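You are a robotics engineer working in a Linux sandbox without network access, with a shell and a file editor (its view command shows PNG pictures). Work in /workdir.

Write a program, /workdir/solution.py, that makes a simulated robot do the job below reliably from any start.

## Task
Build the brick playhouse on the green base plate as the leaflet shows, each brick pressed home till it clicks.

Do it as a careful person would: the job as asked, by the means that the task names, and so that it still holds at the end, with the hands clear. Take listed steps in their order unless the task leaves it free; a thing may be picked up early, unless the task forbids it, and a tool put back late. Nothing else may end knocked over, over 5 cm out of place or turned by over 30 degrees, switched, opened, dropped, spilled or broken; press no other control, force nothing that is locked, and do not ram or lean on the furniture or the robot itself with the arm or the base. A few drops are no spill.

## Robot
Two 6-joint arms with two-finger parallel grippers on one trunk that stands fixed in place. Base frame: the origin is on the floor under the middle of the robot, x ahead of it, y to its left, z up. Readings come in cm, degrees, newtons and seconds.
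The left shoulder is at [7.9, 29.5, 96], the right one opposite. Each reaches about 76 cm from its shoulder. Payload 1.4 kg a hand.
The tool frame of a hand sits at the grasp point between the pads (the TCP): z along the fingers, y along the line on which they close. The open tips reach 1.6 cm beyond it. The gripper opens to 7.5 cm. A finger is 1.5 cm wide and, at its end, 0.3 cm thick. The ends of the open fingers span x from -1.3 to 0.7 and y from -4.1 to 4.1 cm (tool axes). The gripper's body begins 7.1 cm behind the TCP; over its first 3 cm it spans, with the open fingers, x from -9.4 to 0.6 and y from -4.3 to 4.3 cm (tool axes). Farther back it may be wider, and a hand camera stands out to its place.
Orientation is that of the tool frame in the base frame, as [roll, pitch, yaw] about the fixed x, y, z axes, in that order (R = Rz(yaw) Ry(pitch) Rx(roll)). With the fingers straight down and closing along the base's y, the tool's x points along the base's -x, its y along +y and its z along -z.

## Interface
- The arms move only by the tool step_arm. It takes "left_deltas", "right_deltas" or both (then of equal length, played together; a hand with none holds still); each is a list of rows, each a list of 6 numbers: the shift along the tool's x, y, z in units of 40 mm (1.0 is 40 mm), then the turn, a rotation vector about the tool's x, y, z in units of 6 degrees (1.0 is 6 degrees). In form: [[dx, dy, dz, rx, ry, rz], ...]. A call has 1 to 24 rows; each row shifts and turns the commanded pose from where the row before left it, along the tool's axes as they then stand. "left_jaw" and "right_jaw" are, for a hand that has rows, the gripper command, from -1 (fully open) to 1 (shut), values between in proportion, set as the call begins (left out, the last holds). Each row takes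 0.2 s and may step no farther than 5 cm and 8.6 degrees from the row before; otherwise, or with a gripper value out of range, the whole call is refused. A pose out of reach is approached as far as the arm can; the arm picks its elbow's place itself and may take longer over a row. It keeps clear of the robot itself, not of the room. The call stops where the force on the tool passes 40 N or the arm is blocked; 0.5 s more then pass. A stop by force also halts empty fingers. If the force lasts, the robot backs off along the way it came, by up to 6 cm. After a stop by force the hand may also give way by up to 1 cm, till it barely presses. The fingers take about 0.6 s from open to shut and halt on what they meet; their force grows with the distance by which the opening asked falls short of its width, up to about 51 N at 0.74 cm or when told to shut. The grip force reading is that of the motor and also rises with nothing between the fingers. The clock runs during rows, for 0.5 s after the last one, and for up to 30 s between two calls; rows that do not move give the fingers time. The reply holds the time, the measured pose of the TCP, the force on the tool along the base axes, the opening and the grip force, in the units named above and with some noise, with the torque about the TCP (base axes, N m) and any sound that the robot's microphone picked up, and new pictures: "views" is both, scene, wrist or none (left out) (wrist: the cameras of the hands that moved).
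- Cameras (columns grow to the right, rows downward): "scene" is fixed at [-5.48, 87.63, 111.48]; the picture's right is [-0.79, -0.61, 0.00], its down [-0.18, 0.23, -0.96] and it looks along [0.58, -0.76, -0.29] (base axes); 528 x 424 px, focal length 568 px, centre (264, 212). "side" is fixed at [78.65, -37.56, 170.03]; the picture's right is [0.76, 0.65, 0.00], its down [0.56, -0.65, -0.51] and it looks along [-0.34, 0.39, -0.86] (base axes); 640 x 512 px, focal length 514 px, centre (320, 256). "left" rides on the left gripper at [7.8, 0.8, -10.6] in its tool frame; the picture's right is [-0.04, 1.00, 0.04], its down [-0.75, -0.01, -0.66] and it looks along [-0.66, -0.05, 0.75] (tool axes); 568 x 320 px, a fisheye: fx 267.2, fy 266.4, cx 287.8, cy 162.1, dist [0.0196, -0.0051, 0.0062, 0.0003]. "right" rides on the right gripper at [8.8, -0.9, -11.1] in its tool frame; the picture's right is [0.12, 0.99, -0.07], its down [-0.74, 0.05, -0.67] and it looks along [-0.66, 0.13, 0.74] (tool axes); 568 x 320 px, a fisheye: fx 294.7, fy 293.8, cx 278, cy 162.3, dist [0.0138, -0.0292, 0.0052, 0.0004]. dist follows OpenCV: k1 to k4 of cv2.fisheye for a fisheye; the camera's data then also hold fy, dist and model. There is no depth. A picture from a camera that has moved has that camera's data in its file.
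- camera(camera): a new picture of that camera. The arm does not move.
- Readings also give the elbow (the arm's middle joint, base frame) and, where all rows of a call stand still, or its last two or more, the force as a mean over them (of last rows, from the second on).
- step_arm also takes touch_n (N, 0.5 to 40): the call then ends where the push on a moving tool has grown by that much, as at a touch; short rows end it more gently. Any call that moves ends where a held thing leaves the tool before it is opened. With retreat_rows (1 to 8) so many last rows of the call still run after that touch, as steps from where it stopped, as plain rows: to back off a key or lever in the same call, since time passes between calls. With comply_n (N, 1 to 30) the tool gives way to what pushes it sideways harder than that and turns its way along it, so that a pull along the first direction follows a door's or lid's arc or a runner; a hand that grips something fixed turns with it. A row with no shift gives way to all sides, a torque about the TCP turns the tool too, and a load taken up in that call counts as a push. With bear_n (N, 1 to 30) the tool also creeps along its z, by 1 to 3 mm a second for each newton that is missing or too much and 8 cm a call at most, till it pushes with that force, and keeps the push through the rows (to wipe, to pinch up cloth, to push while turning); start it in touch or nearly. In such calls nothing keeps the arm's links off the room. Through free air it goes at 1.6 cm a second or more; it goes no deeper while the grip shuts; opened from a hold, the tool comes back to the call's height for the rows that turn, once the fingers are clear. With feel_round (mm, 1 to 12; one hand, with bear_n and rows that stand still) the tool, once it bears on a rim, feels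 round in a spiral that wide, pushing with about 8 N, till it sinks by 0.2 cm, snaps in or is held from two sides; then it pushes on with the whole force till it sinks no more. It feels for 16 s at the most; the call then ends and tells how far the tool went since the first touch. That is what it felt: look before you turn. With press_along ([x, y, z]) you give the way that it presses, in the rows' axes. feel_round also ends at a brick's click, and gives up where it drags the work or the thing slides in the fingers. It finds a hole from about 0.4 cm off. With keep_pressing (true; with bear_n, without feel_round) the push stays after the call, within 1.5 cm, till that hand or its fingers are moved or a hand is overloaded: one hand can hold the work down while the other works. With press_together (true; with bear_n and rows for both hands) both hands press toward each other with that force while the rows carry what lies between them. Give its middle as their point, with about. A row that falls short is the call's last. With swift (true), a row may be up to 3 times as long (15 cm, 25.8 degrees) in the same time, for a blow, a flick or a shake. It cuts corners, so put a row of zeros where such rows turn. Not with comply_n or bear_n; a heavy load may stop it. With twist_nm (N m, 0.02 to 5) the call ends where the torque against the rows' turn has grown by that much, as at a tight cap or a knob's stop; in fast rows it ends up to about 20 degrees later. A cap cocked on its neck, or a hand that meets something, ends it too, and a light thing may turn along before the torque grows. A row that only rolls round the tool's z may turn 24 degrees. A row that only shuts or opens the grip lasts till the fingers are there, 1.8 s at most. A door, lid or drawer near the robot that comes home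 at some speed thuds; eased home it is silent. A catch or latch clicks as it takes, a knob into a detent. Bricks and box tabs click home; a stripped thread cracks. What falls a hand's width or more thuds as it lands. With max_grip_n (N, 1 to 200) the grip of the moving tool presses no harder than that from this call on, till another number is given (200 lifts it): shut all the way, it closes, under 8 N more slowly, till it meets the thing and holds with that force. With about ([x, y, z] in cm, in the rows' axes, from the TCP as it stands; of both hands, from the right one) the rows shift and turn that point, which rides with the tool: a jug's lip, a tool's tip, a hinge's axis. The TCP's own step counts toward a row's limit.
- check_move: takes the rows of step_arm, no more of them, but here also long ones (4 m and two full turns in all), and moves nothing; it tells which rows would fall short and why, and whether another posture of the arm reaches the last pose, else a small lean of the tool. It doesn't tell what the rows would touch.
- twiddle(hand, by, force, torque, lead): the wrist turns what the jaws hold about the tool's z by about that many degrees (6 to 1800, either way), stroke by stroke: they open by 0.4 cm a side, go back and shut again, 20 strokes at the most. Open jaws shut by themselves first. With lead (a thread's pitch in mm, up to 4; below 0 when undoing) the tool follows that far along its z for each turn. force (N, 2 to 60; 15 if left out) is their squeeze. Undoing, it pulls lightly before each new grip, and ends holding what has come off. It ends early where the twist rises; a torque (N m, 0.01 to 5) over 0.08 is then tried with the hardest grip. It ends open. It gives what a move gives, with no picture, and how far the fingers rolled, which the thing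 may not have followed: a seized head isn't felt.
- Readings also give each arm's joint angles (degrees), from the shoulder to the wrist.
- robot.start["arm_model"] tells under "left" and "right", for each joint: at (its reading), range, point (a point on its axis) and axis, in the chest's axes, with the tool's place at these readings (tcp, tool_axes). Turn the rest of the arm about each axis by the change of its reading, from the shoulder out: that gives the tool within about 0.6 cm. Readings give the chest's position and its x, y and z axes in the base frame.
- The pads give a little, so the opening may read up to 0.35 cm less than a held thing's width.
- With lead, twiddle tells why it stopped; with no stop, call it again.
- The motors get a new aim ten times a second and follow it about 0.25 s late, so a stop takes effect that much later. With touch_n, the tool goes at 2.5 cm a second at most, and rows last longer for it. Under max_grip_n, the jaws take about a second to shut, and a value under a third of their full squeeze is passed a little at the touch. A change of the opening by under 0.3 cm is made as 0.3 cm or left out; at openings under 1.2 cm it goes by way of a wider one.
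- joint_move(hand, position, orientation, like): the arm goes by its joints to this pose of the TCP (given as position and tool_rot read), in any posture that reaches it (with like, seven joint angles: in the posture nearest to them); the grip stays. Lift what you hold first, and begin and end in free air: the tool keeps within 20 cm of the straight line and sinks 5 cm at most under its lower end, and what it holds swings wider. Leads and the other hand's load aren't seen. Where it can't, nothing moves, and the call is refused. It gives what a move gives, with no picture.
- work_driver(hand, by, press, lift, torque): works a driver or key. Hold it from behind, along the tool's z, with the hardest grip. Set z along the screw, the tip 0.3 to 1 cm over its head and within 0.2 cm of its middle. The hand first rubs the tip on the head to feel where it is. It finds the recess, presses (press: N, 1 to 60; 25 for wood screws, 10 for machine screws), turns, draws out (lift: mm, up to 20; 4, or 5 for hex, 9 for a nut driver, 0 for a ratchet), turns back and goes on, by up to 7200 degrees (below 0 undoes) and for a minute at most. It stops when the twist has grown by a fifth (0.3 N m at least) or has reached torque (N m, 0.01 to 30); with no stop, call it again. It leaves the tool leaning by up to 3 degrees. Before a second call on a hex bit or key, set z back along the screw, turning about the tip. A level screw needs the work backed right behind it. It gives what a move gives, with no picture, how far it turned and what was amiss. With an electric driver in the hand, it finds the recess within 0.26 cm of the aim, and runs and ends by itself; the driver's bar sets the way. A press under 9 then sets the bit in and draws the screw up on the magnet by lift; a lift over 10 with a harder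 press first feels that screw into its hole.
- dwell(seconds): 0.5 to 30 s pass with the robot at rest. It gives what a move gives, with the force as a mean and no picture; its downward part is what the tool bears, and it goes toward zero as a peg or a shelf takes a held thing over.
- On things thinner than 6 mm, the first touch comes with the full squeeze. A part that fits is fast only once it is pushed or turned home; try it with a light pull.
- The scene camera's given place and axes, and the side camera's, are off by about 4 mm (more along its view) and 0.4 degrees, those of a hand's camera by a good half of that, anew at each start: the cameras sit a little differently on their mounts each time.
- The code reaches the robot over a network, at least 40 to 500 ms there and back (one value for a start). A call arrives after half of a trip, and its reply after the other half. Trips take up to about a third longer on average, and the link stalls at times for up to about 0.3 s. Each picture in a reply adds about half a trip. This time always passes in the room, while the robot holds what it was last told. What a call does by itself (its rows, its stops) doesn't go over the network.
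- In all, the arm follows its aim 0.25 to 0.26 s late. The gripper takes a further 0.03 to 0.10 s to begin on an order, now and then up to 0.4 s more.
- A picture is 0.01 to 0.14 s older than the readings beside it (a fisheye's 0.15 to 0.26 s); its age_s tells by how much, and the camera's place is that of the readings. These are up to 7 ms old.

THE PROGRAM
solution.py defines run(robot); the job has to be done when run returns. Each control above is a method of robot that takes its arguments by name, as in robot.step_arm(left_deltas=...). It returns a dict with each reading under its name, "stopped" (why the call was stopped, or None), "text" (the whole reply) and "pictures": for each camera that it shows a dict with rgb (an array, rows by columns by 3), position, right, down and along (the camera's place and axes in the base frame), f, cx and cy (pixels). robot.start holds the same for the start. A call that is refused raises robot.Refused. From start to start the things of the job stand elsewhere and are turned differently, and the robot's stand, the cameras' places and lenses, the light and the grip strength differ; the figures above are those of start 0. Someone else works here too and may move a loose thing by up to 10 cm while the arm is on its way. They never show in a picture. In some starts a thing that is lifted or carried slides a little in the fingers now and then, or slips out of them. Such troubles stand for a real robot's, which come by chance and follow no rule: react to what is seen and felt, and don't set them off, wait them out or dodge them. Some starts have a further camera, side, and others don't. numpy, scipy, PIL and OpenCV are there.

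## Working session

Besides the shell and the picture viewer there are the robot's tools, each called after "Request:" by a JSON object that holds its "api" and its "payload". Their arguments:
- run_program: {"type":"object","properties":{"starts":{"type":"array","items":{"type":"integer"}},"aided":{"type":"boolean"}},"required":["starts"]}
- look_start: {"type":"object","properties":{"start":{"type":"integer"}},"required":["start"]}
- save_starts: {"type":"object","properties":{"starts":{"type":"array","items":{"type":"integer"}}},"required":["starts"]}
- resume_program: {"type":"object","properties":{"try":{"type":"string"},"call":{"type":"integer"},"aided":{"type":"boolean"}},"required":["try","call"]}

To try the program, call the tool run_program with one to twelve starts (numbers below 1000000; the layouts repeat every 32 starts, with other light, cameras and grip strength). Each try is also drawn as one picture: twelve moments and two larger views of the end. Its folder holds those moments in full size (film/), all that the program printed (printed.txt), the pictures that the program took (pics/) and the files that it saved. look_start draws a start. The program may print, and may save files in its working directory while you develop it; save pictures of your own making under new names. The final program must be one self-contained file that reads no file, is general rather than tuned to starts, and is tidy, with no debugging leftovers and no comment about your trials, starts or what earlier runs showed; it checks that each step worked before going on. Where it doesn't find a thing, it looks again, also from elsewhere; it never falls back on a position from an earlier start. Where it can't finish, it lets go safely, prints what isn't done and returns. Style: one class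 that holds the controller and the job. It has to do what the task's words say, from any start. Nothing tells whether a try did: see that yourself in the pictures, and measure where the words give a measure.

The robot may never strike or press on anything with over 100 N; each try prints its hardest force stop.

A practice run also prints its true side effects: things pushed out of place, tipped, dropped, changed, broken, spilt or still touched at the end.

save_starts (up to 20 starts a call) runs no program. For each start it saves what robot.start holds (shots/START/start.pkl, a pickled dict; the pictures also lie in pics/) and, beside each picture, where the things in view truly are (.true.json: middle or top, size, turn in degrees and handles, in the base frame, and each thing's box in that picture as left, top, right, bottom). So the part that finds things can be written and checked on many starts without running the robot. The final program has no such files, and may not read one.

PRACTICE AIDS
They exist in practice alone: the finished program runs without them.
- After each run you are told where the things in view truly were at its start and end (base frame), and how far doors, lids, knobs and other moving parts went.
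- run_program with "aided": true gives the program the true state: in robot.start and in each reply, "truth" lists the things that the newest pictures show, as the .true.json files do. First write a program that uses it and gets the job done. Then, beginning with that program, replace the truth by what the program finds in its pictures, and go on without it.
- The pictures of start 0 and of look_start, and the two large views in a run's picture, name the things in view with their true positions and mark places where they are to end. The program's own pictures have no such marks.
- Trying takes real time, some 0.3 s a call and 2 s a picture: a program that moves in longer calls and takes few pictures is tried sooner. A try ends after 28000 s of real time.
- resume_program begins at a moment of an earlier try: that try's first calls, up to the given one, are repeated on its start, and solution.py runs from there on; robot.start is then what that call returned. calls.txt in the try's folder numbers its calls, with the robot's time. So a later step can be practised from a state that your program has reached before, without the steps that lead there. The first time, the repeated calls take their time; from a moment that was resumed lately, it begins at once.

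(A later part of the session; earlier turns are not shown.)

Request:
{"api": "run_program", "payload": {"starts": [342,343,344,345,346,347,348,349,350,351,352,369], "aided": true}}

```text
start 342: the program ran to its end; ended at 1655 s after 688 calls; force stops 0; side effects: none; picture: runs/038_start342/film.png
truly, at the start (base frame, cm): green base plate middle [57.6, -6.3, 74.7], turned -157.0 degrees; yellow two-by-three brick middle [38.5, -39.3, 75.3], turned 96.0 degrees; yellow two-by-three brick middle [51.9, 28.5, 75.3], turned 111.0 degrees; yellow one-by-two brick middle [62.8, 41.2, 75.3], turned -17.0 degrees; grey two-by-two building tile middle [54.0, -26.3, 74.5], turned 16.0 degrees; blue one-by-two brick middle [46.3, 41.8, 75.3], turned -104.0 degrees; blue one-by-two brick middle [63.3, 19.7, 75.3], turned 68.0 degrees; yellow one-by-six brick middle [44.9, -35.1, 75.3], turned -65.0 degrees; red round brick middle [40.7, -22.4, 75.3], turned -68.0 degrees; yellow one-by-six brick middle [46.5, -16.5, 75.3], turned -94.0 degrees; white one-by-two window frame middle [42.5, 38.6, 75.4], turned -78.0 degrees; white one-by-two window frame middle [41.7, 7.2, 76.3], turned 129.0 degrees; white three-by-six building plate middle [52.5, 18.2, 74.7], turned -77.0 degrees; yellow two-by-three brick middle [35.6, -29.7, 74.9], turned -104.0 degrees; orange two-by-three sloped brick middle [63.7, 37.7, 75.3], turned -80.0 degrees; orange two-by-three sloped brick middle [51.0, -20.1, 75.3], turned 153.0 degrees
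truly, at the end (base frame, cm): green base plate middle [47.1, 2.1, 74.7], turned -96.0 degrees; yellow two-by-three brick middle [44.2, -2.4, 76.0], turned 174.0 degrees; yellow two-by-three brick middle [44.8, 4.0, 76.0], turned -6.0 degrees; yellow one-by-two brick middle [42.9, 1.0, 76.0], turned 84.0 degrees; grey two-by-two building tile middle [50.1, 0.2, 75.1], turned -6.0 degrees; blue one-by-two brick middle [50.5, -3.1, 76.0], turned 84.0 degrees; blue one-by-two brick middle [51.2, 3.3, 76.0], turned -96.0 degrees; yellow one-by-six brick middle [42.9, 1.0, 77.9], turned 84.0 degrees; red round brick middle [50.9, 8.1, 76.0], turned 84.0 degrees; yellow one-by-six brick middle [42.9, 1.0, 79.8], turned -96.0 degrees; white one-by-two window frame middle [46.4, 3.8, 78.9], turned -96.0 degrees; white one-by-two window frame middle [45.7, -2.6, 78.9], turned 84.0 degrees; white three-by-six building plate middle [44.5, 0.8, 81.1], turned -96.0 degrees; yellow two-by-three brick middle [44.5, 0.8, 82.4], turned 174.0 degrees; orange two-by-three sloped brick middle [44.7, 2.4, 84.3], turned 84.0 degrees; orange two-by-three sloped brick middle [44.1, -2.4, 82.4], turned -96.0 degrees
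built 18

start 343: the program ran to its end; ended at 346 s after 144 calls; force stops 0; side effects: playhouse on the floor; picture: runs/038_start343/film.png
truly, at the start (base frame, cm): green base plate middle [63.0, -10.2, 74.8], turned -162.0 degrees; yellow two-by-three brick middle [56.1, 26.0, 75.5], turned -118.0 degrees; yellow two-by-three brick middle [36.9, 28.6, 75.1], turned -10.0 degrees; yellow one-by-two brick middle [45.3, 38.1, 74.6], turned -25.0 degrees; grey two-by-two building tile middle [41.2, -41.4, 73.7], turned 93.0 degrees; blue one-by-two brick middle [50.7, 32.8, 75.1], turned 87.0 degrees; blue one-by-two brick middle [49.2, -9.2, 75.5], turned -134.0 degrees; yellow one-by-six brick middle [57.6, -59.4, 74.6], turned -19.0 degrees; red round brick middle [61.0, -34.0, 75.5], turned -37.0 degrees; yellow one-by-six brick middle [46.1, -27.3, 75.5], turned -160.0 degrees; white one-by-two window frame middle [54.6, 20.7, 76.4], turned 121.0 degrees; white one-by-two window frame middle [47.0, -1.0, 76.4], turned -156.0 degrees; white three-by-six building plate middle [40.4, -10.8, 74.7], turned 7.0 degrees; yellow two-by-three brick middle [48.6, -49.2, 75.5], turned 174.0 degrees; orange two-by-three sloped brick middle [64.9, -25.7, 75.5], turned -157.0 degrees; orange two-by-three sloped brick middle [62.2, -45.6, 75.5], turned -116.0 degrees
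truly, at the end (base frame, cm): green base plate middle [31.1, 33.1, -0.1], turned -22.0 degrees; yellow two-by-three brick middle [56.1, 26.0, 75.5], turned -118.0 degrees; yellow two-by-three brick middle [36.9, 28.6, 75.1], turned -10.0 degrees; yellow one-by-two brick middle [45.3, 38.1, 74.6], turned -25.0 degrees; grey two-by-two building tile middle [41.2, -41.4, 73.7], turned 93.0 degrees; blue one-by-two brick middle [50.7, 32.9, 75.1], turned 88.0 degrees; blue one-by-two brick middle [50.8, -42.7, 75.5], turned -80.0 degrees; yellow one-by-six brick middle [49.9, -58.7, 74.6], turned -21.0 degrees; red round brick middle [61.0, -34.0, 75.5], turned -37.0 degrees; yellow one-by-six brick middle [45.9, -40.1, 75.5], turned 100.0 degrees; white one-by-two window frame middle [54.6, 20.7, 76.4], turned 121.0 degrees; white one-by-two window frame middle [47.0, -1.0, 76.4], turned -156.0 degrees; white three-by-six building plate middle [38.6, -1.3, 73.9], turned -86.0 degrees; yellow two-by-three brick middle [48.6, -49.2, 75.5], turned 174.0 degrees; orange two-by-three sloped brick middle [64.9, -25.7, 75.5], turned -157.0 degrees; orange two-by-three sloped brick middle [62.2, -45.6, 75.5], turned -116.0 degrees
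built 0

start 344: the program ran to its end; ended at 1496 s after 654 calls; force stops 0; side effects: none; picture: runs/038_start344/film.png
truly, at the start (base frame, cm): green base plate middle [42.6, 5.8, 75.1], turned -84.0 degrees; yellow two-by-three brick middle [26.6, 48.1, 74.9], turned -103.0 degrees; yellow two-by-three brick middle [46.6, 47.8, 75.4], turned -116.0 degrees; yellow one-by-two brick middle [37.0, 50.2, 74.9], turned -118.0 degrees; grey two-by-two building tile middle [23.1, -18.4, 74.0], turned 35.0 degrees; blue one-by-two brick middle [39.9, 39.2, 75.8], turned 165.0 degrees; blue one-by-two brick middle [41.9, 26.2, 75.8], turned -174.0 degrees; yellow one-by-six brick middle [43.7, -31.6, 75.8], turned 151.0 degrees; red round brick middle [43.1, -19.3, 75.8], turned 169.0 degrees; yellow one-by-six brick middle [32.9, -12.3, 75.8], turned -95.0 degrees; white one-by-two window frame middle [28.7, 35.4, 76.7], turned -145.0 degrees; white one-by-two window frame middle [24.9, 30.3, 75.8], turned 72.0 degrees; white three-by-six building plate middle [27.5, 8.9, 75.1], turned 69.0 degrees; yellow two-by-three brick middle [23.2, -29.2, 75.3], turned 81.0 degrees; orange two-by-three sloped brick middle [23.4, -12.5, 75.4], turned 108.0 degrees; orange two-by-three sloped brick middle [32.6, -27.3, 75.8], turned -33.0 degrees
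truly, at the end (base frame, cm): green base plate middle [42.7, 5.2, 75.1], turned -84.0 degrees; yellow two-by-three brick middle [40.9, 0.2, 76.4], turned -174.0 degrees; yellow two-by-three brick middle [40.2, 6.5, 76.4], turned -173.0 degrees; yellow one-by-two brick middle [38.9, 3.2, 76.4], turned 96.0 degrees; grey two-by-two building tile middle [46.1, 4.0, 75.6], turned -84.0 degrees; blue one-by-two brick middle [47.2, 0.9, 76.4], turned 96.0 degrees; blue one-by-two brick middle [46.5, 7.3, 76.4], turned 96.0 degrees; yellow one-by-six brick middle [38.9, 3.2, 80.3], turned -84.0 degrees; red round brick middle [45.2, 11.9, 76.4], turned 7.0 degrees; yellow one-by-six brick middle [38.9, 3.2, 78.3], turned -84.0 degrees; white one-by-two window frame middle [42.5, 0.4, 79.3], turned -84.0 degrees; white one-by-two window frame middle [41.7, 6.7, 79.3], turned 96.0 degrees; white three-by-six building plate middle [40.5, 3.4, 81.5], turned 96.0 degrees; yellow two-by-three brick middle [40.5, 3.4, 82.8], turned 6.0 degrees; orange two-by-three sloped brick middle [40.7, 1.8, 84.7], turned -83.0 degrees; orange two-by-three sloped brick middle [40.2, 6.5, 82.8], turned 96.0 degrees
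built 18

start 345: the program ran to its end; ended at 1357 s after 614 calls; force stops 1, the hardest at 40 N; side effects: none; picture: runs/038_start345/film.png
truly, at the start (base frame, cm): green base plate middle [45.7, 1.4, 75.3], turned 98.0 degrees; yellow two-by-three brick middle [27.8, 31.0, 75.9], turned -75.0 degrees; yellow two-by-three brick middle [41.1, 12.9, 75.9], turned 83.0 degrees; yellow one-by-two brick middle [26.3, -7.0, 75.9], turned -91.0 degrees; grey two-by-two building tile middle [37.6, -22.6, 75.1], turned -139.0 degrees; blue one-by-two brick middle [27.3, 45.5, 75.0], turned -27.0 degrees; blue one-by-two brick middle [34.4, 37.1, 75.9], turned -132.0 degrees; yellow one-by-six brick middle [31.8, -28.0, 75.9], turned -75.0 degrees; red round brick middle [29.0, -1.4, 75.9], turned 140.0 degrees; yellow one-by-six brick middle [25.4, -22.1, 75.9], turned 21.0 degrees; white one-by-two window frame middle [35.9, 25.0, 76.9], turned -165.0 degrees; white one-by-two window frame middle [33.2, 11.7, 76.9], turned 54.0 degrees; white three-by-six building plate middle [21.2, 7.4, 74.4], turned -96.0 degrees; yellow two-by-three brick middle [25.6, -45.9, 75.5], turned 27.0 degrees; orange two-by-three sloped brick middle [46.2, -17.3, 75.9], turned 167.0 degrees; orange two-by-three sloped brick middle [40.3, -38.6, 75.9], turned -2.0 degrees
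truly, at the end (base frame, cm): green base plate middle [45.2, 1.1, 75.3], turned 98.0 degrees; yellow two-by-three brick middle [43.5, -4.0, 76.6], turned 8.0 degrees; yellow two-by-three brick middle [43.0, -0.8, 83.0], turned 8.0 degrees; yellow one-by-two brick middle [41.4, -1.1, 76.6], turned -82.0 degrees; grey two-by-two building tile middle [48.6, -0.1, 75.7], turned -172.0 degrees; blue one-by-two brick middle [49.0, 3.2, 76.6], turned -82.0 degrees; blue one-by-two brick middle [49.8, -3.1, 76.6], turned -82.0 degrees; yellow one-by-six brick middle [41.4, -1.1, 78.5], turned 98.0 degrees; red round brick middle [47.5, 7.8, 76.6], turned 8.0 degrees; yellow one-by-six brick middle [41.4, -1.1, 80.4], turned 98.0 degrees; white one-by-two window frame middle [44.2, 2.5, 79.5], turned -82.0 degrees; white one-by-two window frame middle [45.0, -3.8, 79.5], turned -82.0 degrees; white three-by-six building plate middle [43.0, -0.9, 81.7], turned 98.0 degrees; yellow two-by-three brick middle [42.6, 2.3, 76.6], turned -172.0 degrees; orange two-by-three sloped brick middle [43.2, -2.4, 84.9], turned -82.0 degrees; orange two-by-three sloped brick middle [43.4, -4.0, 83.0], turned -82.0 degrees
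built 18

start 346: the program ran to its end; ended at 1379 s after 614 calls; force stops 0; side effects: none; picture: runs/038_start346/film.png
truly, at the start (base frame, cm): green base plate middle [40.7, -0.2, 75.2], turned -98.0 degrees; yellow two-by-three brick middle [41.5, -16.5, 75.8], turned -51.0 degrees; yellow two-by-three brick middle [26.6, 33.6, 75.8], turned -92.0 degrees; yellow one-by-two brick middle [36.2, 49.4, 74.9], turned -43.0 degrees; grey two-by-two building tile middle [46.3, -21.0, 75.0], turned 54.0 degrees; blue one-by-two brick middle [38.8, 38.7, 75.8], turned -125.0 degrees; blue one-by-two brick middle [28.6, 20.3, 75.8], turned 110.0 degrees; yellow one-by-six brick middle [22.6, -23.1, 75.8], turned -38.0 degrees; red round brick middle [45.6, -26.9, 75.8], turned 147.0 degrees; yellow one-by-six brick middle [20.5, -13.2, 74.9], turned -102.0 degrees; white one-by-two window frame middle [30.7, 28.6, 76.8], turned 107.0 degrees; white one-by-two window frame middle [21.3, 14.1, 75.9], turned -58.0 degrees; white three-by-six building plate middle [34.7, 21.2, 75.2], turned -102.0 degrees; yellow two-by-three brick middle [28.0, -34.6, 75.8], turned -93.0 degrees; orange two-by-three sloped brick middle [44.6, 32.7, 75.8], turned -132.0 degrees; orange two-by-three sloped brick middle [18.4, -31.0, 75.4], turned 139.0 degrees
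truly, at the end (base frame, cm): green base plate middle [40.4, 0.8, 75.2], turned -97.0 degrees; yellow two-by-three brick middle [37.5, -3.6, 76.4], turned -7.0 degrees; yellow two-by-three brick middle [37.9, -0.4, 82.9], turned 173.0 degrees; yellow one-by-two brick middle [36.3, -0.2, 76.4], turned -97.0 degrees; grey two-by-two building tile middle [43.4, -1.1, 75.6], turned -7.0 degrees; blue one-by-two brick middle [43.8, -4.4, 76.4], turned 83.0 degrees; blue one-by-two brick middle [44.6, 1.9, 76.5], turned 83.0 degrees; yellow one-by-six brick middle [36.3, -0.2, 78.4], turned 83.0 degrees; red round brick middle [44.4, 6.8, 76.5], turned 173.0 degrees; yellow one-by-six brick middle [36.3, -0.2, 80.3], turned -97.0 degrees; white one-by-two window frame middle [39.1, -3.8, 79.3], turned 83.0 degrees; white one-by-two window frame middle [39.8, 2.5, 79.3], turned -97.0 degrees; white three-by-six building plate middle [37.9, -0.4, 81.6], turned -97.0 degrees; yellow two-by-three brick middle [38.3, 2.7, 76.4], turned -7.0 degrees; orange two-by-three sloped brick middle [37.7, -2.0, 84.8], turned -97.0 degrees; orange two-by-three sloped brick middle [38.1, 1.1, 84.8], turned 83.0 degrees
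built 18

start 347: the program ran to its end; ended at 1184 s after 578 calls; force stops 1, the hardest at 40 N; side effects: none; picture: runs/038_start347/film.png
truly, at the start (base frame, cm): green base plate middle [51.4, 10.1, 75.7], turned 18.0 degrees; yellow two-by-three brick middle [41.5, 40.0, 76.3], turned 82.0 degrees; yellow two-by-three brick middle [30.4, 42.7, 76.3], turned -70.0 degrees; yellow one-by-two brick middle [39.5, 54.8, 75.4], turned 160.0 degrees; grey two-by-two building tile middle [55.7, -22.0, 75.5], turned -84.0 degrees; blue one-by-two brick middle [44.2, 45.5, 76.3], turned 128.0 degrees; blue one-by-two brick middle [30.6, 22.7, 75.9], turned 176.0 degrees; yellow one-by-six brick middle [40.0, -29.8, 76.3], turned -22.0 degrees; red round brick middle [32.5, -14.2, 75.4], turned 38.0 degrees; yellow one-by-six brick middle [43.8, -8.8, 76.3], turned -62.0 degrees; white one-by-two window frame middle [49.2, 40.3, 77.3], turned -146.0 degrees; white one-by-two window frame middle [37.7, 17.9, 77.3], turned 148.0 degrees; white three-by-six building plate middle [33.6, 11.9, 75.7], turned -9.0 degrees; yellow two-by-three brick middle [53.1, -6.4, 76.3], turned -108.0 degrees; orange two-by-three sloped brick middle [38.9, -24.4, 76.3], turned 151.0 degrees; orange two-by-three sloped brick middle [54.0, -29.9, 76.3], turned 155.0 degrees
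truly, at the end (base frame, cm): green base plate middle [46.5, 5.1, 75.7], turned 61.0 degrees; yellow two-by-three brick middle [45.2, 7.6, 77.0], turned 151.0 degrees; yellow two-by-three brick middle [42.1, 2.1, 77.0], turned 151.0 degrees; yellow one-by-two brick middle [42.2, 5.6, 77.0], turned -119.0 degrees; grey two-by-two building tile middle [48.5, 2.1, 76.1], turned 151.0 degrees; blue one-by-two brick middle [47.6, -1.1, 77.0], turned -119.0 degrees; blue one-by-two brick middle [50.8, 4.5, 77.0], turned -119.0 degrees; yellow one-by-six brick middle [42.2, 5.6, 80.8], turned 61.0 degrees; red round brick middle [52.4, 9.1, 77.0], turned 61.0 degrees; yellow one-by-six brick middle [42.2, 5.6, 78.9], turned -119.0 degrees; white one-by-two window frame middle [43.5, 1.3, 79.8], turned -119.0 degrees; white one-by-two window frame middle [46.6, 6.9, 79.8], turned 61.0 degrees; white three-by-six building plate middle [43.6, 4.8, 82.1], turned -119.0 degrees; yellow two-by-three brick middle [43.6, 4.8, 83.4], turned 151.0 degrees; orange two-by-three sloped brick middle [42.8, 3.4, 85.3], turned -119.0 degrees; orange two-by-three sloped brick middle [44.4, 6.2, 85.3], turned 61.0 degrees
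built 18

start 348: the program ran to its end; ended at 1509 s after 672 calls; force stops 0; side effects: none; picture: runs/038_start348/film.png
truly, at the start (base frame, cm): green base plate middle [49.9, 3.6, 75.6], turned -46.0 degrees; yellow two-by-three brick middle [58.5, 34.3, 76.3], turned 70.0 degrees; yellow two-by-three brick middle [64.5, 11.5, 76.3], turned -100.0 degrees; yellow one-by-two brick middle [51.7, 48.0, 75.4], turned -161.0 degrees; grey two-by-two building tile middle [59.6, -28.8, 75.4], turned 121.0 degrees; blue one-by-two brick middle [57.0, 47.5, 75.4], turned -61.0 degrees; blue one-by-two brick middle [66.9, 5.0, 76.3], turned -64.0 degrees; yellow one-by-six brick middle [46.5, -44.9, 75.9], turned -113.0 degrees; red round brick middle [58.5, -35.1, 76.3], turned 154.0 degrees; yellow one-by-six brick middle [40.8, -15.9, 76.3], turned 80.0 degrees; white one-by-two window frame middle [38.3, 28.8, 76.3], turned -11.0 degrees; white one-by-two window frame middle [66.0, -5.1, 77.2], turned 110.0 degrees; white three-by-six building plate middle [52.9, 20.5, 75.6], turned 78.0 degrees; yellow two-by-three brick middle [38.1, -24.4, 76.3], turned -124.0 degrees; orange two-by-three sloped brick middle [57.9, -15.3, 76.3], turned -137.0 degrees; orange two-by-three sloped brick middle [50.8, -24.8, 76.3], turned 127.0 degrees
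truly, at the end (base frame, cm): green base plate middle [45.3, 3.5, 75.6], turned -92.0 degrees; yellow two-by-three brick middle [42.7, -1.2, 76.9], turned -2.0 degrees; yellow two-by-three brick middle [42.8, 2.0, 83.3], turned 178.0 degrees; yellow one-by-two brick middle [41.2, 2.0, 76.9], turned 88.0 degrees; grey two-by-two building tile middle [48.4, 1.7, 76.1], turned -92.0 degrees; blue one-by-two brick middle [49.1, -1.5, 76.9], turned -92.0 degrees; blue one-by-two brick middle [49.3, 4.9, 76.9], turned -92.0 degrees; yellow one-by-six brick middle [41.2, 2.0, 80.8], turned 88.0 degrees; red round brick middle [48.7, 9.7, 76.9], turned 88.0 degrees; yellow one-by-six brick middle [41.2, 2.0, 78.8], turned 88.0 degrees; white one-by-two window frame middle [44.3, -1.3, 79.8], turned -92.0 degrees; white one-by-two window frame middle [44.5, 5.1, 79.8], turned 88.0 degrees; white three-by-six building plate middle [42.8, 2.0, 82.0], turned 88.0 degrees; yellow two-by-three brick middle [42.9, 5.2, 76.9], turned -2.0 degrees; orange two-by-three sloped brick middle [42.8, 3.6, 85.2], turned 88.0 degrees; orange two-by-three sloped brick middle [42.7, -1.2, 83.3], turned -92.0 degrees
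built 18

start 349: the program ran to its end; ended at 1445 s after 732 calls; force stops 0; side effects: none; picture: runs/038_start349/film.png
truly, at the start (base frame, cm): green base plate middle [54.5, -7.2, 75.7], turned -82.0 degrees; yellow two-by-three brick middle [50.7, -42.7, 76.3], turned 154.0 degrees; yellow two-by-three brick middle [57.5, 35.3, 76.3], turned 43.0 degrees; yellow one-by-two brick middle [50.7, 37.5, 76.3], turned -147.0 degrees; grey two-by-two building tile middle [59.7, -40.9, 75.5], turned -157.0 degrees; blue one-by-two brick middle [52.2, 46.1, 75.4], turned 161.0 degrees; blue one-by-two brick middle [63.7, 9.6, 76.3], turned 12.0 degrees; yellow one-by-six brick middle [66.2, -30.8, 76.3], turned 86.0 degrees; red round brick middle [47.1, -28.9, 76.3], turned 95.0 degrees; yellow one-by-six brick middle [45.5, -19.5, 76.3], turned -88.0 degrees; white one-by-two window frame middle [37.8, 29.1, 76.8], turned -27.0 degrees; white one-by-two window frame middle [47.4, 3.5, 77.3], turned 55.0 degrees; white three-by-six building plate middle [55.1, 14.1, 75.7], turned -107.0 degrees; yellow two-by-three brick middle [60.9, -31.7, 76.3], turned 89.0 degrees; orange two-by-three sloped brick middle [61.6, -21.7, 76.3], turned 173.0 degrees; orange two-by-three sloped brick middle [57.7, 27.6, 76.3], turned -82.0 degrees
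truly, at the end (base frame, cm): green base plate middle [49.7, 9.2, 75.7], turned -105.0 degrees; yellow two-by-three brick middle [47.7, 11.4, 77.0], turned 165.0 degrees; yellow two-by-three brick middle [46.1, 5.2, 77.0], turned -15.0 degrees; yellow one-by-two brick middle [45.4, 8.7, 77.0], turned 75.0 degrees; grey two-by-two building tile middle [52.3, 6.9, 76.1], turned -15.0 degrees; blue one-by-two brick middle [52.3, 3.6, 77.0], turned 75.0 degrees; blue one-by-two brick middle [53.9, 9.8, 77.0], turned 75.0 degrees; yellow one-by-six brick middle [45.4, 8.7, 80.8], turned 75.0 degrees; red round brick middle [54.4, 14.6, 77.0], turned 165.0 degrees; yellow one-by-six brick middle [45.4, 8.7, 78.9], turned 75.0 degrees; white one-by-two window frame middle [49.3, 11.0, 79.8], turned -105.0 degrees; white one-by-two window frame middle [47.6, 4.8, 79.9], turned -105.0 degrees; white three-by-six building plate middle [46.9, 8.3, 82.1], turned 75.0 degrees; yellow two-by-three brick middle [46.9, 8.3, 83.4], turned -15.0 degrees; orange two-by-three sloped brick middle [47.3, 9.9, 85.3], turned 75.0 degrees; orange two-by-three sloped brick middle [46.5, 6.8, 85.3], turned -105.0 degrees
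built 18

start 350: the program ran to its end; ended at 1590 s after 770 calls; force stops 0; side effects: none; picture: runs/038_start350/film.png
truly, at the start (base frame, cm): green base plate middle [55.4, 6.5, 74.8], turned -85.0 degrees; yellow two-by-three brick middle [60.1, -19.5, 75.4], turned -163.0 degrees; yellow two-by-three brick middle [61.7, -8.3, 75.4], turned -27.0 degrees; yellow one-by-two brick middle [56.5, 57.7, 74.5], turned -118.0 degrees; grey two-by-two building tile middle [41.8, -32.7, 74.2], turned -85.0 degrees; blue one-by-two brick middle [50.4, 57.4, 74.5], turned -92.0 degrees; blue one-by-two brick middle [41.6, 10.9, 75.4], turned -30.0 degrees; yellow one-by-six brick middle [43.9, -17.9, 75.4], turned 140.0 degrees; red round brick middle [40.0, -25.0, 75.4], turned -128.0 degrees; yellow one-by-six brick middle [40.8, -3.8, 75.4], turned -69.0 degrees; white one-by-two window frame middle [48.3, 36.9, 76.4], turned 164.0 degrees; white one-by-two window frame middle [47.1, 20.7, 76.4], turned -88.0 degrees; white three-by-six building plate middle [52.2, 29.2, 74.8], turned 86.0 degrees; yellow two-by-three brick middle [60.8, 35.2, 75.4], turned -132.0 degrees; orange two-by-three sloped brick middle [63.6, 44.3, 75.4], turned 29.0 degrees; orange two-by-three sloped brick middle [50.5, -33.9, 75.1], turned 152.0 degrees
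truly, at the end (base frame, cm): green base plate middle [48.7, 8.8, 74.8], turned -93.0 degrees; yellow two-by-three brick middle [46.3, 10.5, 76.0], turned 177.0 degrees; yellow two-by-three brick middle [46.1, 7.3, 82.4], turned -3.0 degrees; yellow one-by-two brick middle [44.6, 7.4, 76.0], turned -93.0 degrees; grey two-by-two building tile middle [51.8, 7.0, 75.2], turned 87.0 degrees; blue one-by-two brick middle [52.7, 10.2, 76.0], turned 87.0 degrees; blue one-by-two brick middle [52.4, 3.8, 76.0], turned 87.0 degrees; yellow one-by-six brick middle [44.5, 7.4, 79.9], turned -93.0 degrees; red round brick middle [52.2, 15.0, 76.0], turned -93.0 degrees; yellow one-by-six brick middle [44.6, 7.4, 78.0], turned -93.0 degrees; white one-by-two window frame middle [47.9, 10.4, 78.9], turned 87.0 degrees; white one-by-two window frame middle [47.6, 4.0, 78.9], turned -93.0 degrees; white three-by-six building plate middle [46.1, 7.3, 81.2], turned 87.0 degrees; yellow two-by-three brick middle [46.0, 4.1, 76.0], turned 177.0 degrees; orange two-by-three sloped brick middle [46.2, 8.9, 84.4], turned 87.0 degrees; orange two-by-three sloped brick middle [46.0, 5.7, 84.4], turned -93.0 degrees
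built 18

start 351: the program ran to its end; ended at 1308 s after 587 calls; force stops 0; side effects: none; picture: runs/038_start351/film.png
truly, at the start (base frame, cm): green base plate middle [49.7, -4.5, 75.3], turned -88.0 degrees; yellow two-by-three brick middle [53.6, 42.3, 75.5], turned 85.0 degrees; yellow two-by-three brick middle [46.7, 18.6, 75.9], turned 29.0 degrees; yellow one-by-two brick middle [31.5, -8.4, 75.9], turned -12.0 degrees; grey two-by-two building tile middle [45.7, -32.3, 75.1], turned 34.0 degrees; blue one-by-two brick middle [34.9, 36.4, 75.9], turned 99.0 degrees; blue one-by-two brick middle [43.9, 36.7, 75.9], turned -120.0 degrees; yellow one-by-six brick middle [37.9, -35.5, 75.9], turned 124.0 degrees; red round brick middle [35.3, -5.4, 75.9], turned -126.0 degrees; yellow one-by-six brick middle [27.3, -16.8, 75.6], turned -146.0 degrees; white one-by-two window frame middle [34.1, 29.7, 76.9], turned -55.0 degrees; white one-by-two window frame middle [48.4, 9.5, 76.9], turned -140.0 degrees; white three-by-six building plate middle [29.0, 3.7, 74.9], turned 84.0 degrees; yellow two-by-three brick middle [47.3, -18.6, 75.9], turned -133.0 degrees; orange two-by-three sloped brick middle [50.8, -24.2, 75.9], turned -34.0 degrees; orange two-by-three sloped brick middle [28.8, -30.7, 75.9], turned 144.0 degrees
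truly, at the end (base frame, cm): green base plate middle [43.8, -1.1, 75.3], turned -110.0 degrees; yellow two-by-three brick middle [41.0, -1.8, 83.0], turned -20.0 degrees; yellow two-by-three brick middle [39.9, -4.8, 76.6], turned -20.0 degrees; yellow one-by-two brick middle [39.5, -1.3, 76.6], turned -110.0 degrees; grey two-by-two building tile middle [46.3, -3.8, 75.7], turned -20.0 degrees; blue one-by-two brick middle [48.2, -1.0, 76.6], turned 70.0 degrees; blue one-by-two brick middle [45.9, -7.0, 76.6], turned 70.0 degrees; yellow one-by-six brick middle [39.5, -1.3, 78.5], turned -110.0 degrees; red round brick middle [49.1, 3.8, 76.6], turned -110.0 degrees; yellow one-by-six brick middle [39.5, -1.3, 80.4], turned -110.0 degrees; white one-by-two window frame middle [43.7, 0.6, 79.4], turned -110.0 degrees; white one-by-two window frame middle [41.4, -5.4, 79.4], turned -110.0 degrees; white three-by-six building plate middle [41.0, -1.8, 81.7], turned 70.0 degrees; yellow two-by-three brick middle [42.2, 1.2, 76.6], turned -20.0 degrees; orange two-by-three sloped brick middle [41.6, -0.3, 84.9], turned 70.0 degrees; orange two-by-three sloped brick middle [39.9, -4.8, 83.0], turned -110.0 degrees
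built 18

start 352: the program ran to its end; ended at 1478 s after 691 calls; force stops 1, the hardest at 40 N; side effects: none; picture: runs/038_start352/film.png
truly, at the start (base frame, cm): green base plate middle [50.9, 14.0, 75.4], turned 3.0 degrees; yellow two-by-three brick middle [57.6, 41.1, 76.1], turned 176.0 degrees; yellow two-by-three brick middle [47.8, 47.4, 76.1], turned -63.0 degrees; yellow one-by-two brick middle [61.5, 24.8, 76.1], turned 116.0 degrees; grey two-by-two building tile middle [58.7, -17.5, 75.2], turned 94.0 degrees; blue one-by-two brick middle [50.7, 53.2, 76.1], turned -179.0 degrees; blue one-by-two brick middle [40.3, 53.0, 76.1], turned -67.0 degrees; yellow one-by-six brick middle [40.9, -20.6, 76.1], turned 94.0 degrees; red round brick middle [56.9, -32.8, 75.2], turned 162.0 degrees; yellow one-by-six brick middle [40.5, -5.0, 76.1], turned 65.0 degrees; white one-by-two window frame middle [40.5, 43.1, 77.0], turned -112.0 degrees; white one-by-two window frame middle [35.8, 17.5, 76.1], turned 80.0 degrees; white three-by-six building plate middle [39.8, 28.9, 75.4], turned -103.0 degrees; yellow two-by-three brick middle [47.7, -16.0, 76.1], turned 30.0 degrees; orange two-by-three sloped brick middle [52.7, -4.2, 76.1], turned 142.0 degrees; orange two-by-three sloped brick middle [33.0, -17.9, 75.2], turned -165.0 degrees
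truly, at the end (base frame, cm): green base plate middle [51.8, 14.2, 75.4], turned 4.0 degrees; yellow two-by-three brick middle [50.0, 16.5, 83.1], turned -86.0 degrees; yellow two-by-three brick middle [46.8, 16.2, 76.7], turned -86.0 degrees; yellow one-by-two brick middle [49.9, 18.1, 76.7], turned -176.0 degrees; grey two-by-two building tile middle [50.4, 10.9, 75.8], turned -176.0 degrees; blue one-by-two brick middle [53.6, 10.3, 76.7], turned -176.0 degrees; blue one-by-two brick middle [47.2, 9.9, 76.7], turned -176.0 degrees; yellow one-by-six brick middle [49.9, 18.1, 80.5], turned 4.0 degrees; red round brick middle [58.4, 11.4, 76.7], turned -86.0 degrees; yellow one-by-six brick middle [49.9, 18.1, 78.6], turned 4.0 degrees; white one-by-two window frame middle [46.9, 14.6, 79.6], turned -176.0 degrees; white one-by-two window frame middle [53.3, 15.1, 79.6], turned 4.0 degrees; white three-by-six building plate middle [50.0, 16.5, 81.8], turned -176.0 degrees; yellow two-by-three brick middle [53.2, 16.7, 76.7], turned 94.0 degrees; orange two-by-three sloped brick middle [48.4, 16.3, 85.0], turned -176.0 degrees; orange two-by-three sloped brick middle [53.2, 16.7, 83.1], turned 4.0 degrees
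built 18

start 369: the program ran to its end; ended at 1824 s after 802 calls; force stops 1, the hardest at 40 N; side effects: none; picture: runs/038_start369/film.png
truly, at the start (base frame, cm): green base plate middle [61.5, -1.2, 76.0], turned -93.0 degrees; yellow two-by-three brick middle [62.7, 36.0, 76.7], turned 96.0 degrees; yellow two-by-three brick middle [51.6, 10.2, 76.7], turned 155.0 degrees; yellow one-by-two brick middle [51.7, 44.8, 75.8], turned -54.0 degrees; grey two-by-two building tile middle [71.8, -32.5, 75.8], turned -23.0 degrees; blue one-by-two brick middle [43.1, 38.7, 76.7], turned 24.0 degrees; blue one-by-two brick middle [67.2, 9.9, 76.7], turned 32.0 degrees; yellow one-by-six brick middle [51.7, -41.4, 76.7], turned 52.0 degrees; red round brick middle [47.3, -22.4, 76.2], turned 131.0 degrees; yellow one-by-six brick middle [55.9, -17.5, 76.7], turned 122.0 degrees; white one-by-two window frame middle [39.2, 23.0, 75.4], turned -73.0 degrees; white one-by-two window frame middle [52.0, 4.3, 77.6], turned 177.0 degrees; white three-by-six building plate middle [57.6, 19.7, 76.0], turned 71.0 degrees; yellow two-by-three brick middle [49.3, -31.2, 76.6], turned -126.0 degrees; orange two-by-three sloped brick middle [65.5, -14.3, 76.7], turned 118.0 degrees; orange two-by-three sloped brick middle [63.2, -46.9, 75.8], turned 119.0 degrees
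truly, at the end (base frame, cm): green base plate middle [51.4, 13.7, 76.0], turned -84.0 degrees; yellow two-by-three brick middle [54.0, 12.3, 77.3], turned 6.0 degrees; yellow two-by-three brick middle [53.3, 18.7, 77.3], turned -174.0 degrees; yellow one-by-two brick middle [55.2, 15.7, 77.3], turned 96.0 degrees; grey two-by-two building tile middle [48.1, 15.0, 76.5], turned -84.0 degrees; blue one-by-two brick middle [47.0, 18.1, 77.3], turned -84.0 degrees; blue one-by-two brick middle [47.6, 11.7, 77.3], turned 96.0 degrees; yellow one-by-six brick middle [55.3, 15.7, 79.2], turned 96.0 degrees; red round brick middle [48.9, 7.0, 77.3], turned 5.0 degrees; yellow one-by-six brick middle [55.3, 15.7, 81.2], turned -84.0 degrees; white one-by-two window frame middle [52.4, 12.2, 80.2], turned 96.0 degrees; white one-by-two window frame middle [51.8, 18.5, 80.2], turned -84.0 degrees; white three-by-six building plate middle [53.7, 15.5, 82.5], turned -84.0 degrees; yellow two-by-three brick middle [53.7, 15.5, 83.7], turned -174.0 degrees; orange two-by-three sloped brick middle [53.5, 17.1, 85.7], turned 96.0 degrees; orange two-by-three sloped brick middle [53.8, 13.9, 85.7], turned -84.0 degrees
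built 18
```

```bash
cd /workdir; ./sm '038*' | cut -c1-330; cat runs/038_start343/log.txt | cut -c1-170 | grep -v "held sc"; cat dev/cl
```

```text
## 038_start342 {}
3@152:p............Ech1  9@347:p..................................................EKf?Dp......cE!ch1 <white window does not go onto its studs>
[688|238] END built 18 t 1655.3 cpu 89 MB 386
## 038_start343 {}
0@48:pDpDpD#S?T? <base plate is not where it was|yellow 1x2 brick (step 2), yellow 2x3 brick (step 2), yellow 2x3 brick (ste>
[144|42] END built 0 t 346.2 cpu 26 MB 421
## 038_start344 {'yellow 1x6 brick': 1}
3@140:p?pDp.....Ech1 <grey tile is not where it was>  4@197:p?p....c.Ech1 <blue 1x2 brick is not where it was>  16@580:pDp....c.Ec(due1)h1c A15/0
[654|211] END built 18 t 1496.0 cpu 128 MB 497
## 038_start345 {}
1@60:p.?Dp...cE <seat is out of reach with this grip on yellow 2x3 brick>  5@199:p..?Dp....E <seat is out of reach with this grip on blue 1x2 brick>  7@278:p..c#E  11@368:p?p?pDp...Eh2 <fingers did not close on white 3x6 plate as they should>
[614|168] END built 18 t 1356.5 cpu 88 MB 510
## 038_start346 {}
8@254:pDp?p..cE <yellow 1x6 brick is not where it was>  17@570:p..........Ech2
[614|189] END built 18 t 1378.7 cpu 84 MB 481
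## 038_start347 {}
11@309:p....Ec#h2  16@460:pDp....E!c(due1)h2 A15/1 A14/1 A12/1 A16/1  17@532:p...E!c(due1)h1 A16/1 A15/1 A17/1
[578|156] END built 18 t 1183.8 cpu 64 MB 460
## 038_start348 {'white window': 1}
0@49:?S <base plate has been moved>  3@138:pDp....EWch1  9@362:p.....................................................EKf?..cE <white window does not go onto its studs>
[672|225] END built 18 t 1509.1 cpu 93 MB 396
## 038_start349 {'grey tile': 1}
7@360:pDpDp...cE  8@416:pDpDp..cE
[732|183] END built 18 t 1445.0 cpu 85 MB 364
## 038_start350 {}
0@62:p?pDS <yellow 1x6 brick is not where it was>  3@211:pDp.....EWh1  15@619:pDpDp...Ech1
[770|207] END built 18 t 1590.0 cpu 116 MB 463
## 038_start351 {}
3@149:p......EWch1  6@249:p?p..cE <red round brick is not where it was>  9@317:p.................Ech1  10@360:p.........................Ech1
[587|196] END built 18 t 1307.6 cpu 74 MB 434
## 038_start352 {'yellow 1x2 brick': 1}
0@40:pDp?p...cE <yellow 1x2 brick is not where it was>  3@152:pDp........E#ch1
[691|202] END built 18 t 1477.7 cpu 86 MB 458
## 038_start369 {'white window': -1, 'grey tile': 1}
0@75:pDpDpDpDp?pD#?S <grey tile is not where it was|base plate has not come along>  6@342:pDpDp..c.Ech1  10@502:pDpDp..cE  11@554:p....Ec#h1
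[802|201] END built 18 t 1823.5 cpu 114 MB 455
[0|0] === 0 making room t 0.0 cpu 0 min 0.0
[2|0] === 0 looking round t 6.1 cpu 0 min 0.1
[48|20] survey {} [0.73 0.73 0.77 0.83] mat [15.97 42.  ]
[48|20] === 0 step 1 t 124.9 cpu 13 min 2.4
[48|20] site [63.52 -9.95] 18 -> [ 52.05 -22.46] 94 [237.73 665.66  42.29] 2
[48|20] pick yellow 1x6 brick [ 45.99 -27.31  74.76] lean 0 sc 0.86
[53|21]   grip right sc 0.89 slant 0 miss [-0.1  -0.13  0.01] {}
[56|22]   put down [ 45.97 -40.5   74.19] lean 0 tip 0
[62|23] pick dark grey 2x2 brick [ 49.38 -15.25  75.3 ] lean 1 sc 0.85
[71|24]   grip right sc 0.86 slant 0 miss [ 0.21 -0.04  0.28] {'right': 0.17}
[74|25]   put down [ 51.71 -37.03  74.19] lean 0 tip 0
[74|25]   vanished [('grey tile', array([ 41., -41.,  73.]))]
[80|26] pick blue 1x2 brick [49.2  -9.1  74.82] lean 0 sc 0.87
[85|27]   grip right sc 0.90 slant 0 miss [ 0.05 -0.01  0.14] {'right': 0.17}
[88|28]   put down [ 50.69 -43.13  74.16] lean 0 tip 0
   !! stopped stopped in row 16 (right hand): the held thing left the tool; the commanded pose is now the measured one 
[107|31] slid [ 56.14 -17.81] 65
step 1: the base plate is not where it was; trying again
[114|33]      heard thud, thud, thud
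Giving up, as the base plate is not to be seen. Not pressed home: yellow 1x2 brick (step 2), yellow 2x3 brick (step 2), yellow 2x3 brick (step 2), grey tile (step 3), blu
[143|42] === 0 getting the hands clear t 341.1 cpu 26 min 7.8
[144|42] END built 0 t 346.2 cpu 26 MB 421
#!/usr/bin/env python3
"""cl run from to: calls"""
from dbg import *
for c in load(sys.argv[1],'calls'):
    if int(sys.argv[2])<=c['n']<=int(sys.argv[3]):
        h=c['hand']; r=c['reply']; a=c['aims'][-1] if len(c['aims']) else c['aim']
        print(c['n'],h[0],len(c['aims']),c['reading'][:3,3].round(1),'lag',(a-c['reading'])[:3,3].round(1),'sl %d'%(180-lean(a)),'gap',r[h+'_finger_gap'],'F',np.round(r[h+'_wrist_force']),'slack %.0f'%slack(h,c['aims'] if len(c['aims']) else a).min(),{k:round(v,2) for k,v in c['k'].items() if k=='gap' and v is not None} or '',r.get('heard') or '',(r['stopped'] or re.findall('.*out of reach.*',r['text'])) if not c['ok'] else '')
```

```bash
cd /workdir/dev && ./cl 038_start343 92 118 | cut -c1-200; ./pv 038_start343:29,30,31,32,33,34 z=0.75 raw
```

```text
92 r 1 [ 50.8 -42.8  76.6] lag [-0.  -0.1 -0. ] sl 1 gap 3.07 F [-4.  1. -2.] slack 25   
93 r 0 [ 50.8 -42.9  76.6] lag [ 0.  0. -0.] sl 1 gap 4.77 F [-0.  0.  0.] slack 25 {'gap': np.float64(4.8)}  
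94 r 1 [ 50.7 -42.9  80.7] lag [ 0.1 -0.   0.4] sl 1 gap 4.77 F [-4.  1. -1.] slack 18   
95 r 11 [ 58.8 -11.1  79. ] lag [ 0.1 -0.1  0.1] sl 21 gap 6.07 F [6. 2. 0.] slack 11 {'gap': 6.08}  
96 r 0 [ 58.8 -11.1  78.9] lag [ 0.2 -0.1  0.1] sl 21 gap 6.07 F [2. 1. 0.] slack 13   
97 r 1 [ 59.2 -11.2  78.2] lag [-0.1 -0.1 -0.1] sl 21 gap 6.07 F [ 9.  4. -1.] slack 14   
98 r 1 [ 58.9 -11.4  77.4] lag [0.1 0.  0.3] sl 21 gap 6.07 F [ 2.  1. -0.] slack 15   
99 r 1 [ 59.  -11.3  77.5] lag [0.1 0.  0.4] sl 22 gap 6.07 F [ 2. -0. -1.] slack 15   
100 r 2 [ 59.  -11.3  77. ] lag [-0.9 -0.3 -1.2] sl 19 gap 6.07 F [6. 2. 3.] slack 15   
101 r 0 [ 58.9 -11.3  77. ] lag [-0.9 -0.3 -1.2] sl 19 gap 5.62 F [ 1. -0.  2.] slack 15 {'gap': 4.72}  
102 r 8 [ 54.8 -22.3  76.9] lag [-2.8 -4.5 -0.9] sl 18 gap 4.77 F [-1.  0. -1.] slack 24   stopped in row 16 (right hand): the held thing left the tool; the commanded pose is now the measured one
103 r 1 [ 54.8 -22.3  76.9] lag [0. 0. 0.] sl 21 gap 4.77 F [-1.  0. -0.] slack 43   
104 r 0 [ 54.7 -22.3  76.9] lag [ 0.1 -0.   0. ] sl 21 gap 5.0 F [-0.  0. -1.] slack 43 {'gap': 5.19}  
105 r 1 [ 54.  -22.3  80.7] lag [0.6 0.1 0.7] sl 21 gap 5.0 F [-0. -0. -2.] slack 35   
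106 r 11 [ 54.1 -18.3  85.6] lag [0.2 0.3 0.1] sl 11 gap 5.0 F [-3. -1. -0.] slack 18 {'gap': 7.5}  
107 r 0 [ 54.1 -18.3  85.6] lag [0.2 0.3 0.1] sl 11 gap 5.0 F [-3. -0. -2.] slack 18   
108 r 8 [ 55.7 -19.6  80.4] lag [-1.9  0.4 -1.5] sl 1 gap 5.0 F [-2. -3.  2.] slack 15 {'gap': 6.08}  
109 r 0 [ 55.6 -19.5  80.4] lag [-1.8  0.4 -1.5] sl 1 gap 5.0 F [ 2. -1.  2.] slack 15   
110 r 17 [ 24.3 -49.9 101.4] lag [-0.1 -0.1 -0.3] sl 1 gap 5.0 F [-0. -0. -1.] slack 2   
111 l 21 [30.2 12.4 97.7] lag [-0.  -0.2  0.2] sl 2 gap 7.51 F [-1.  2. -1.] slack -0 {'gap': 7.5}  
112 l 0 [30.2 12.4 97.7] lag [-0.  -0.2  0.2] sl 2 gap 7.51 F [-1.  1.  0.] slack 4   
113 l 21 [ 23.9  50.1 100.7] lag [-0.1  0.1  0.2] sl 2 gap 7.51 F [ 1. -0. -1.] slack -1   
114 r 21 [ 30.1 -11.7  98.3] lag [-0.1 -0.1 -0.2] sl 1 gap 7.51 F [1. 0. 1.] slack 2 {'gap': 7.5} thud, thud, thud 
115 r 0 [ 30.1 -11.7  98.3] lag [-0.1 -0.1 -0.2] sl 1 gap 7.51 F [1. 0. 1.] slack 8   
116 r 21 [ 24.2 -50.  101.4] lag [ 0.  -0.  -0.3] sl 1 gap 7.51 F [ 1. -0. -1.] slack 2   
118 l 25 [34.2 -0.  95.7] lag [0.  0.2 0.2] sl 14 gap 7.51 F [-0.  0. -1.] slack -0 {'gap': 7.5}  
```

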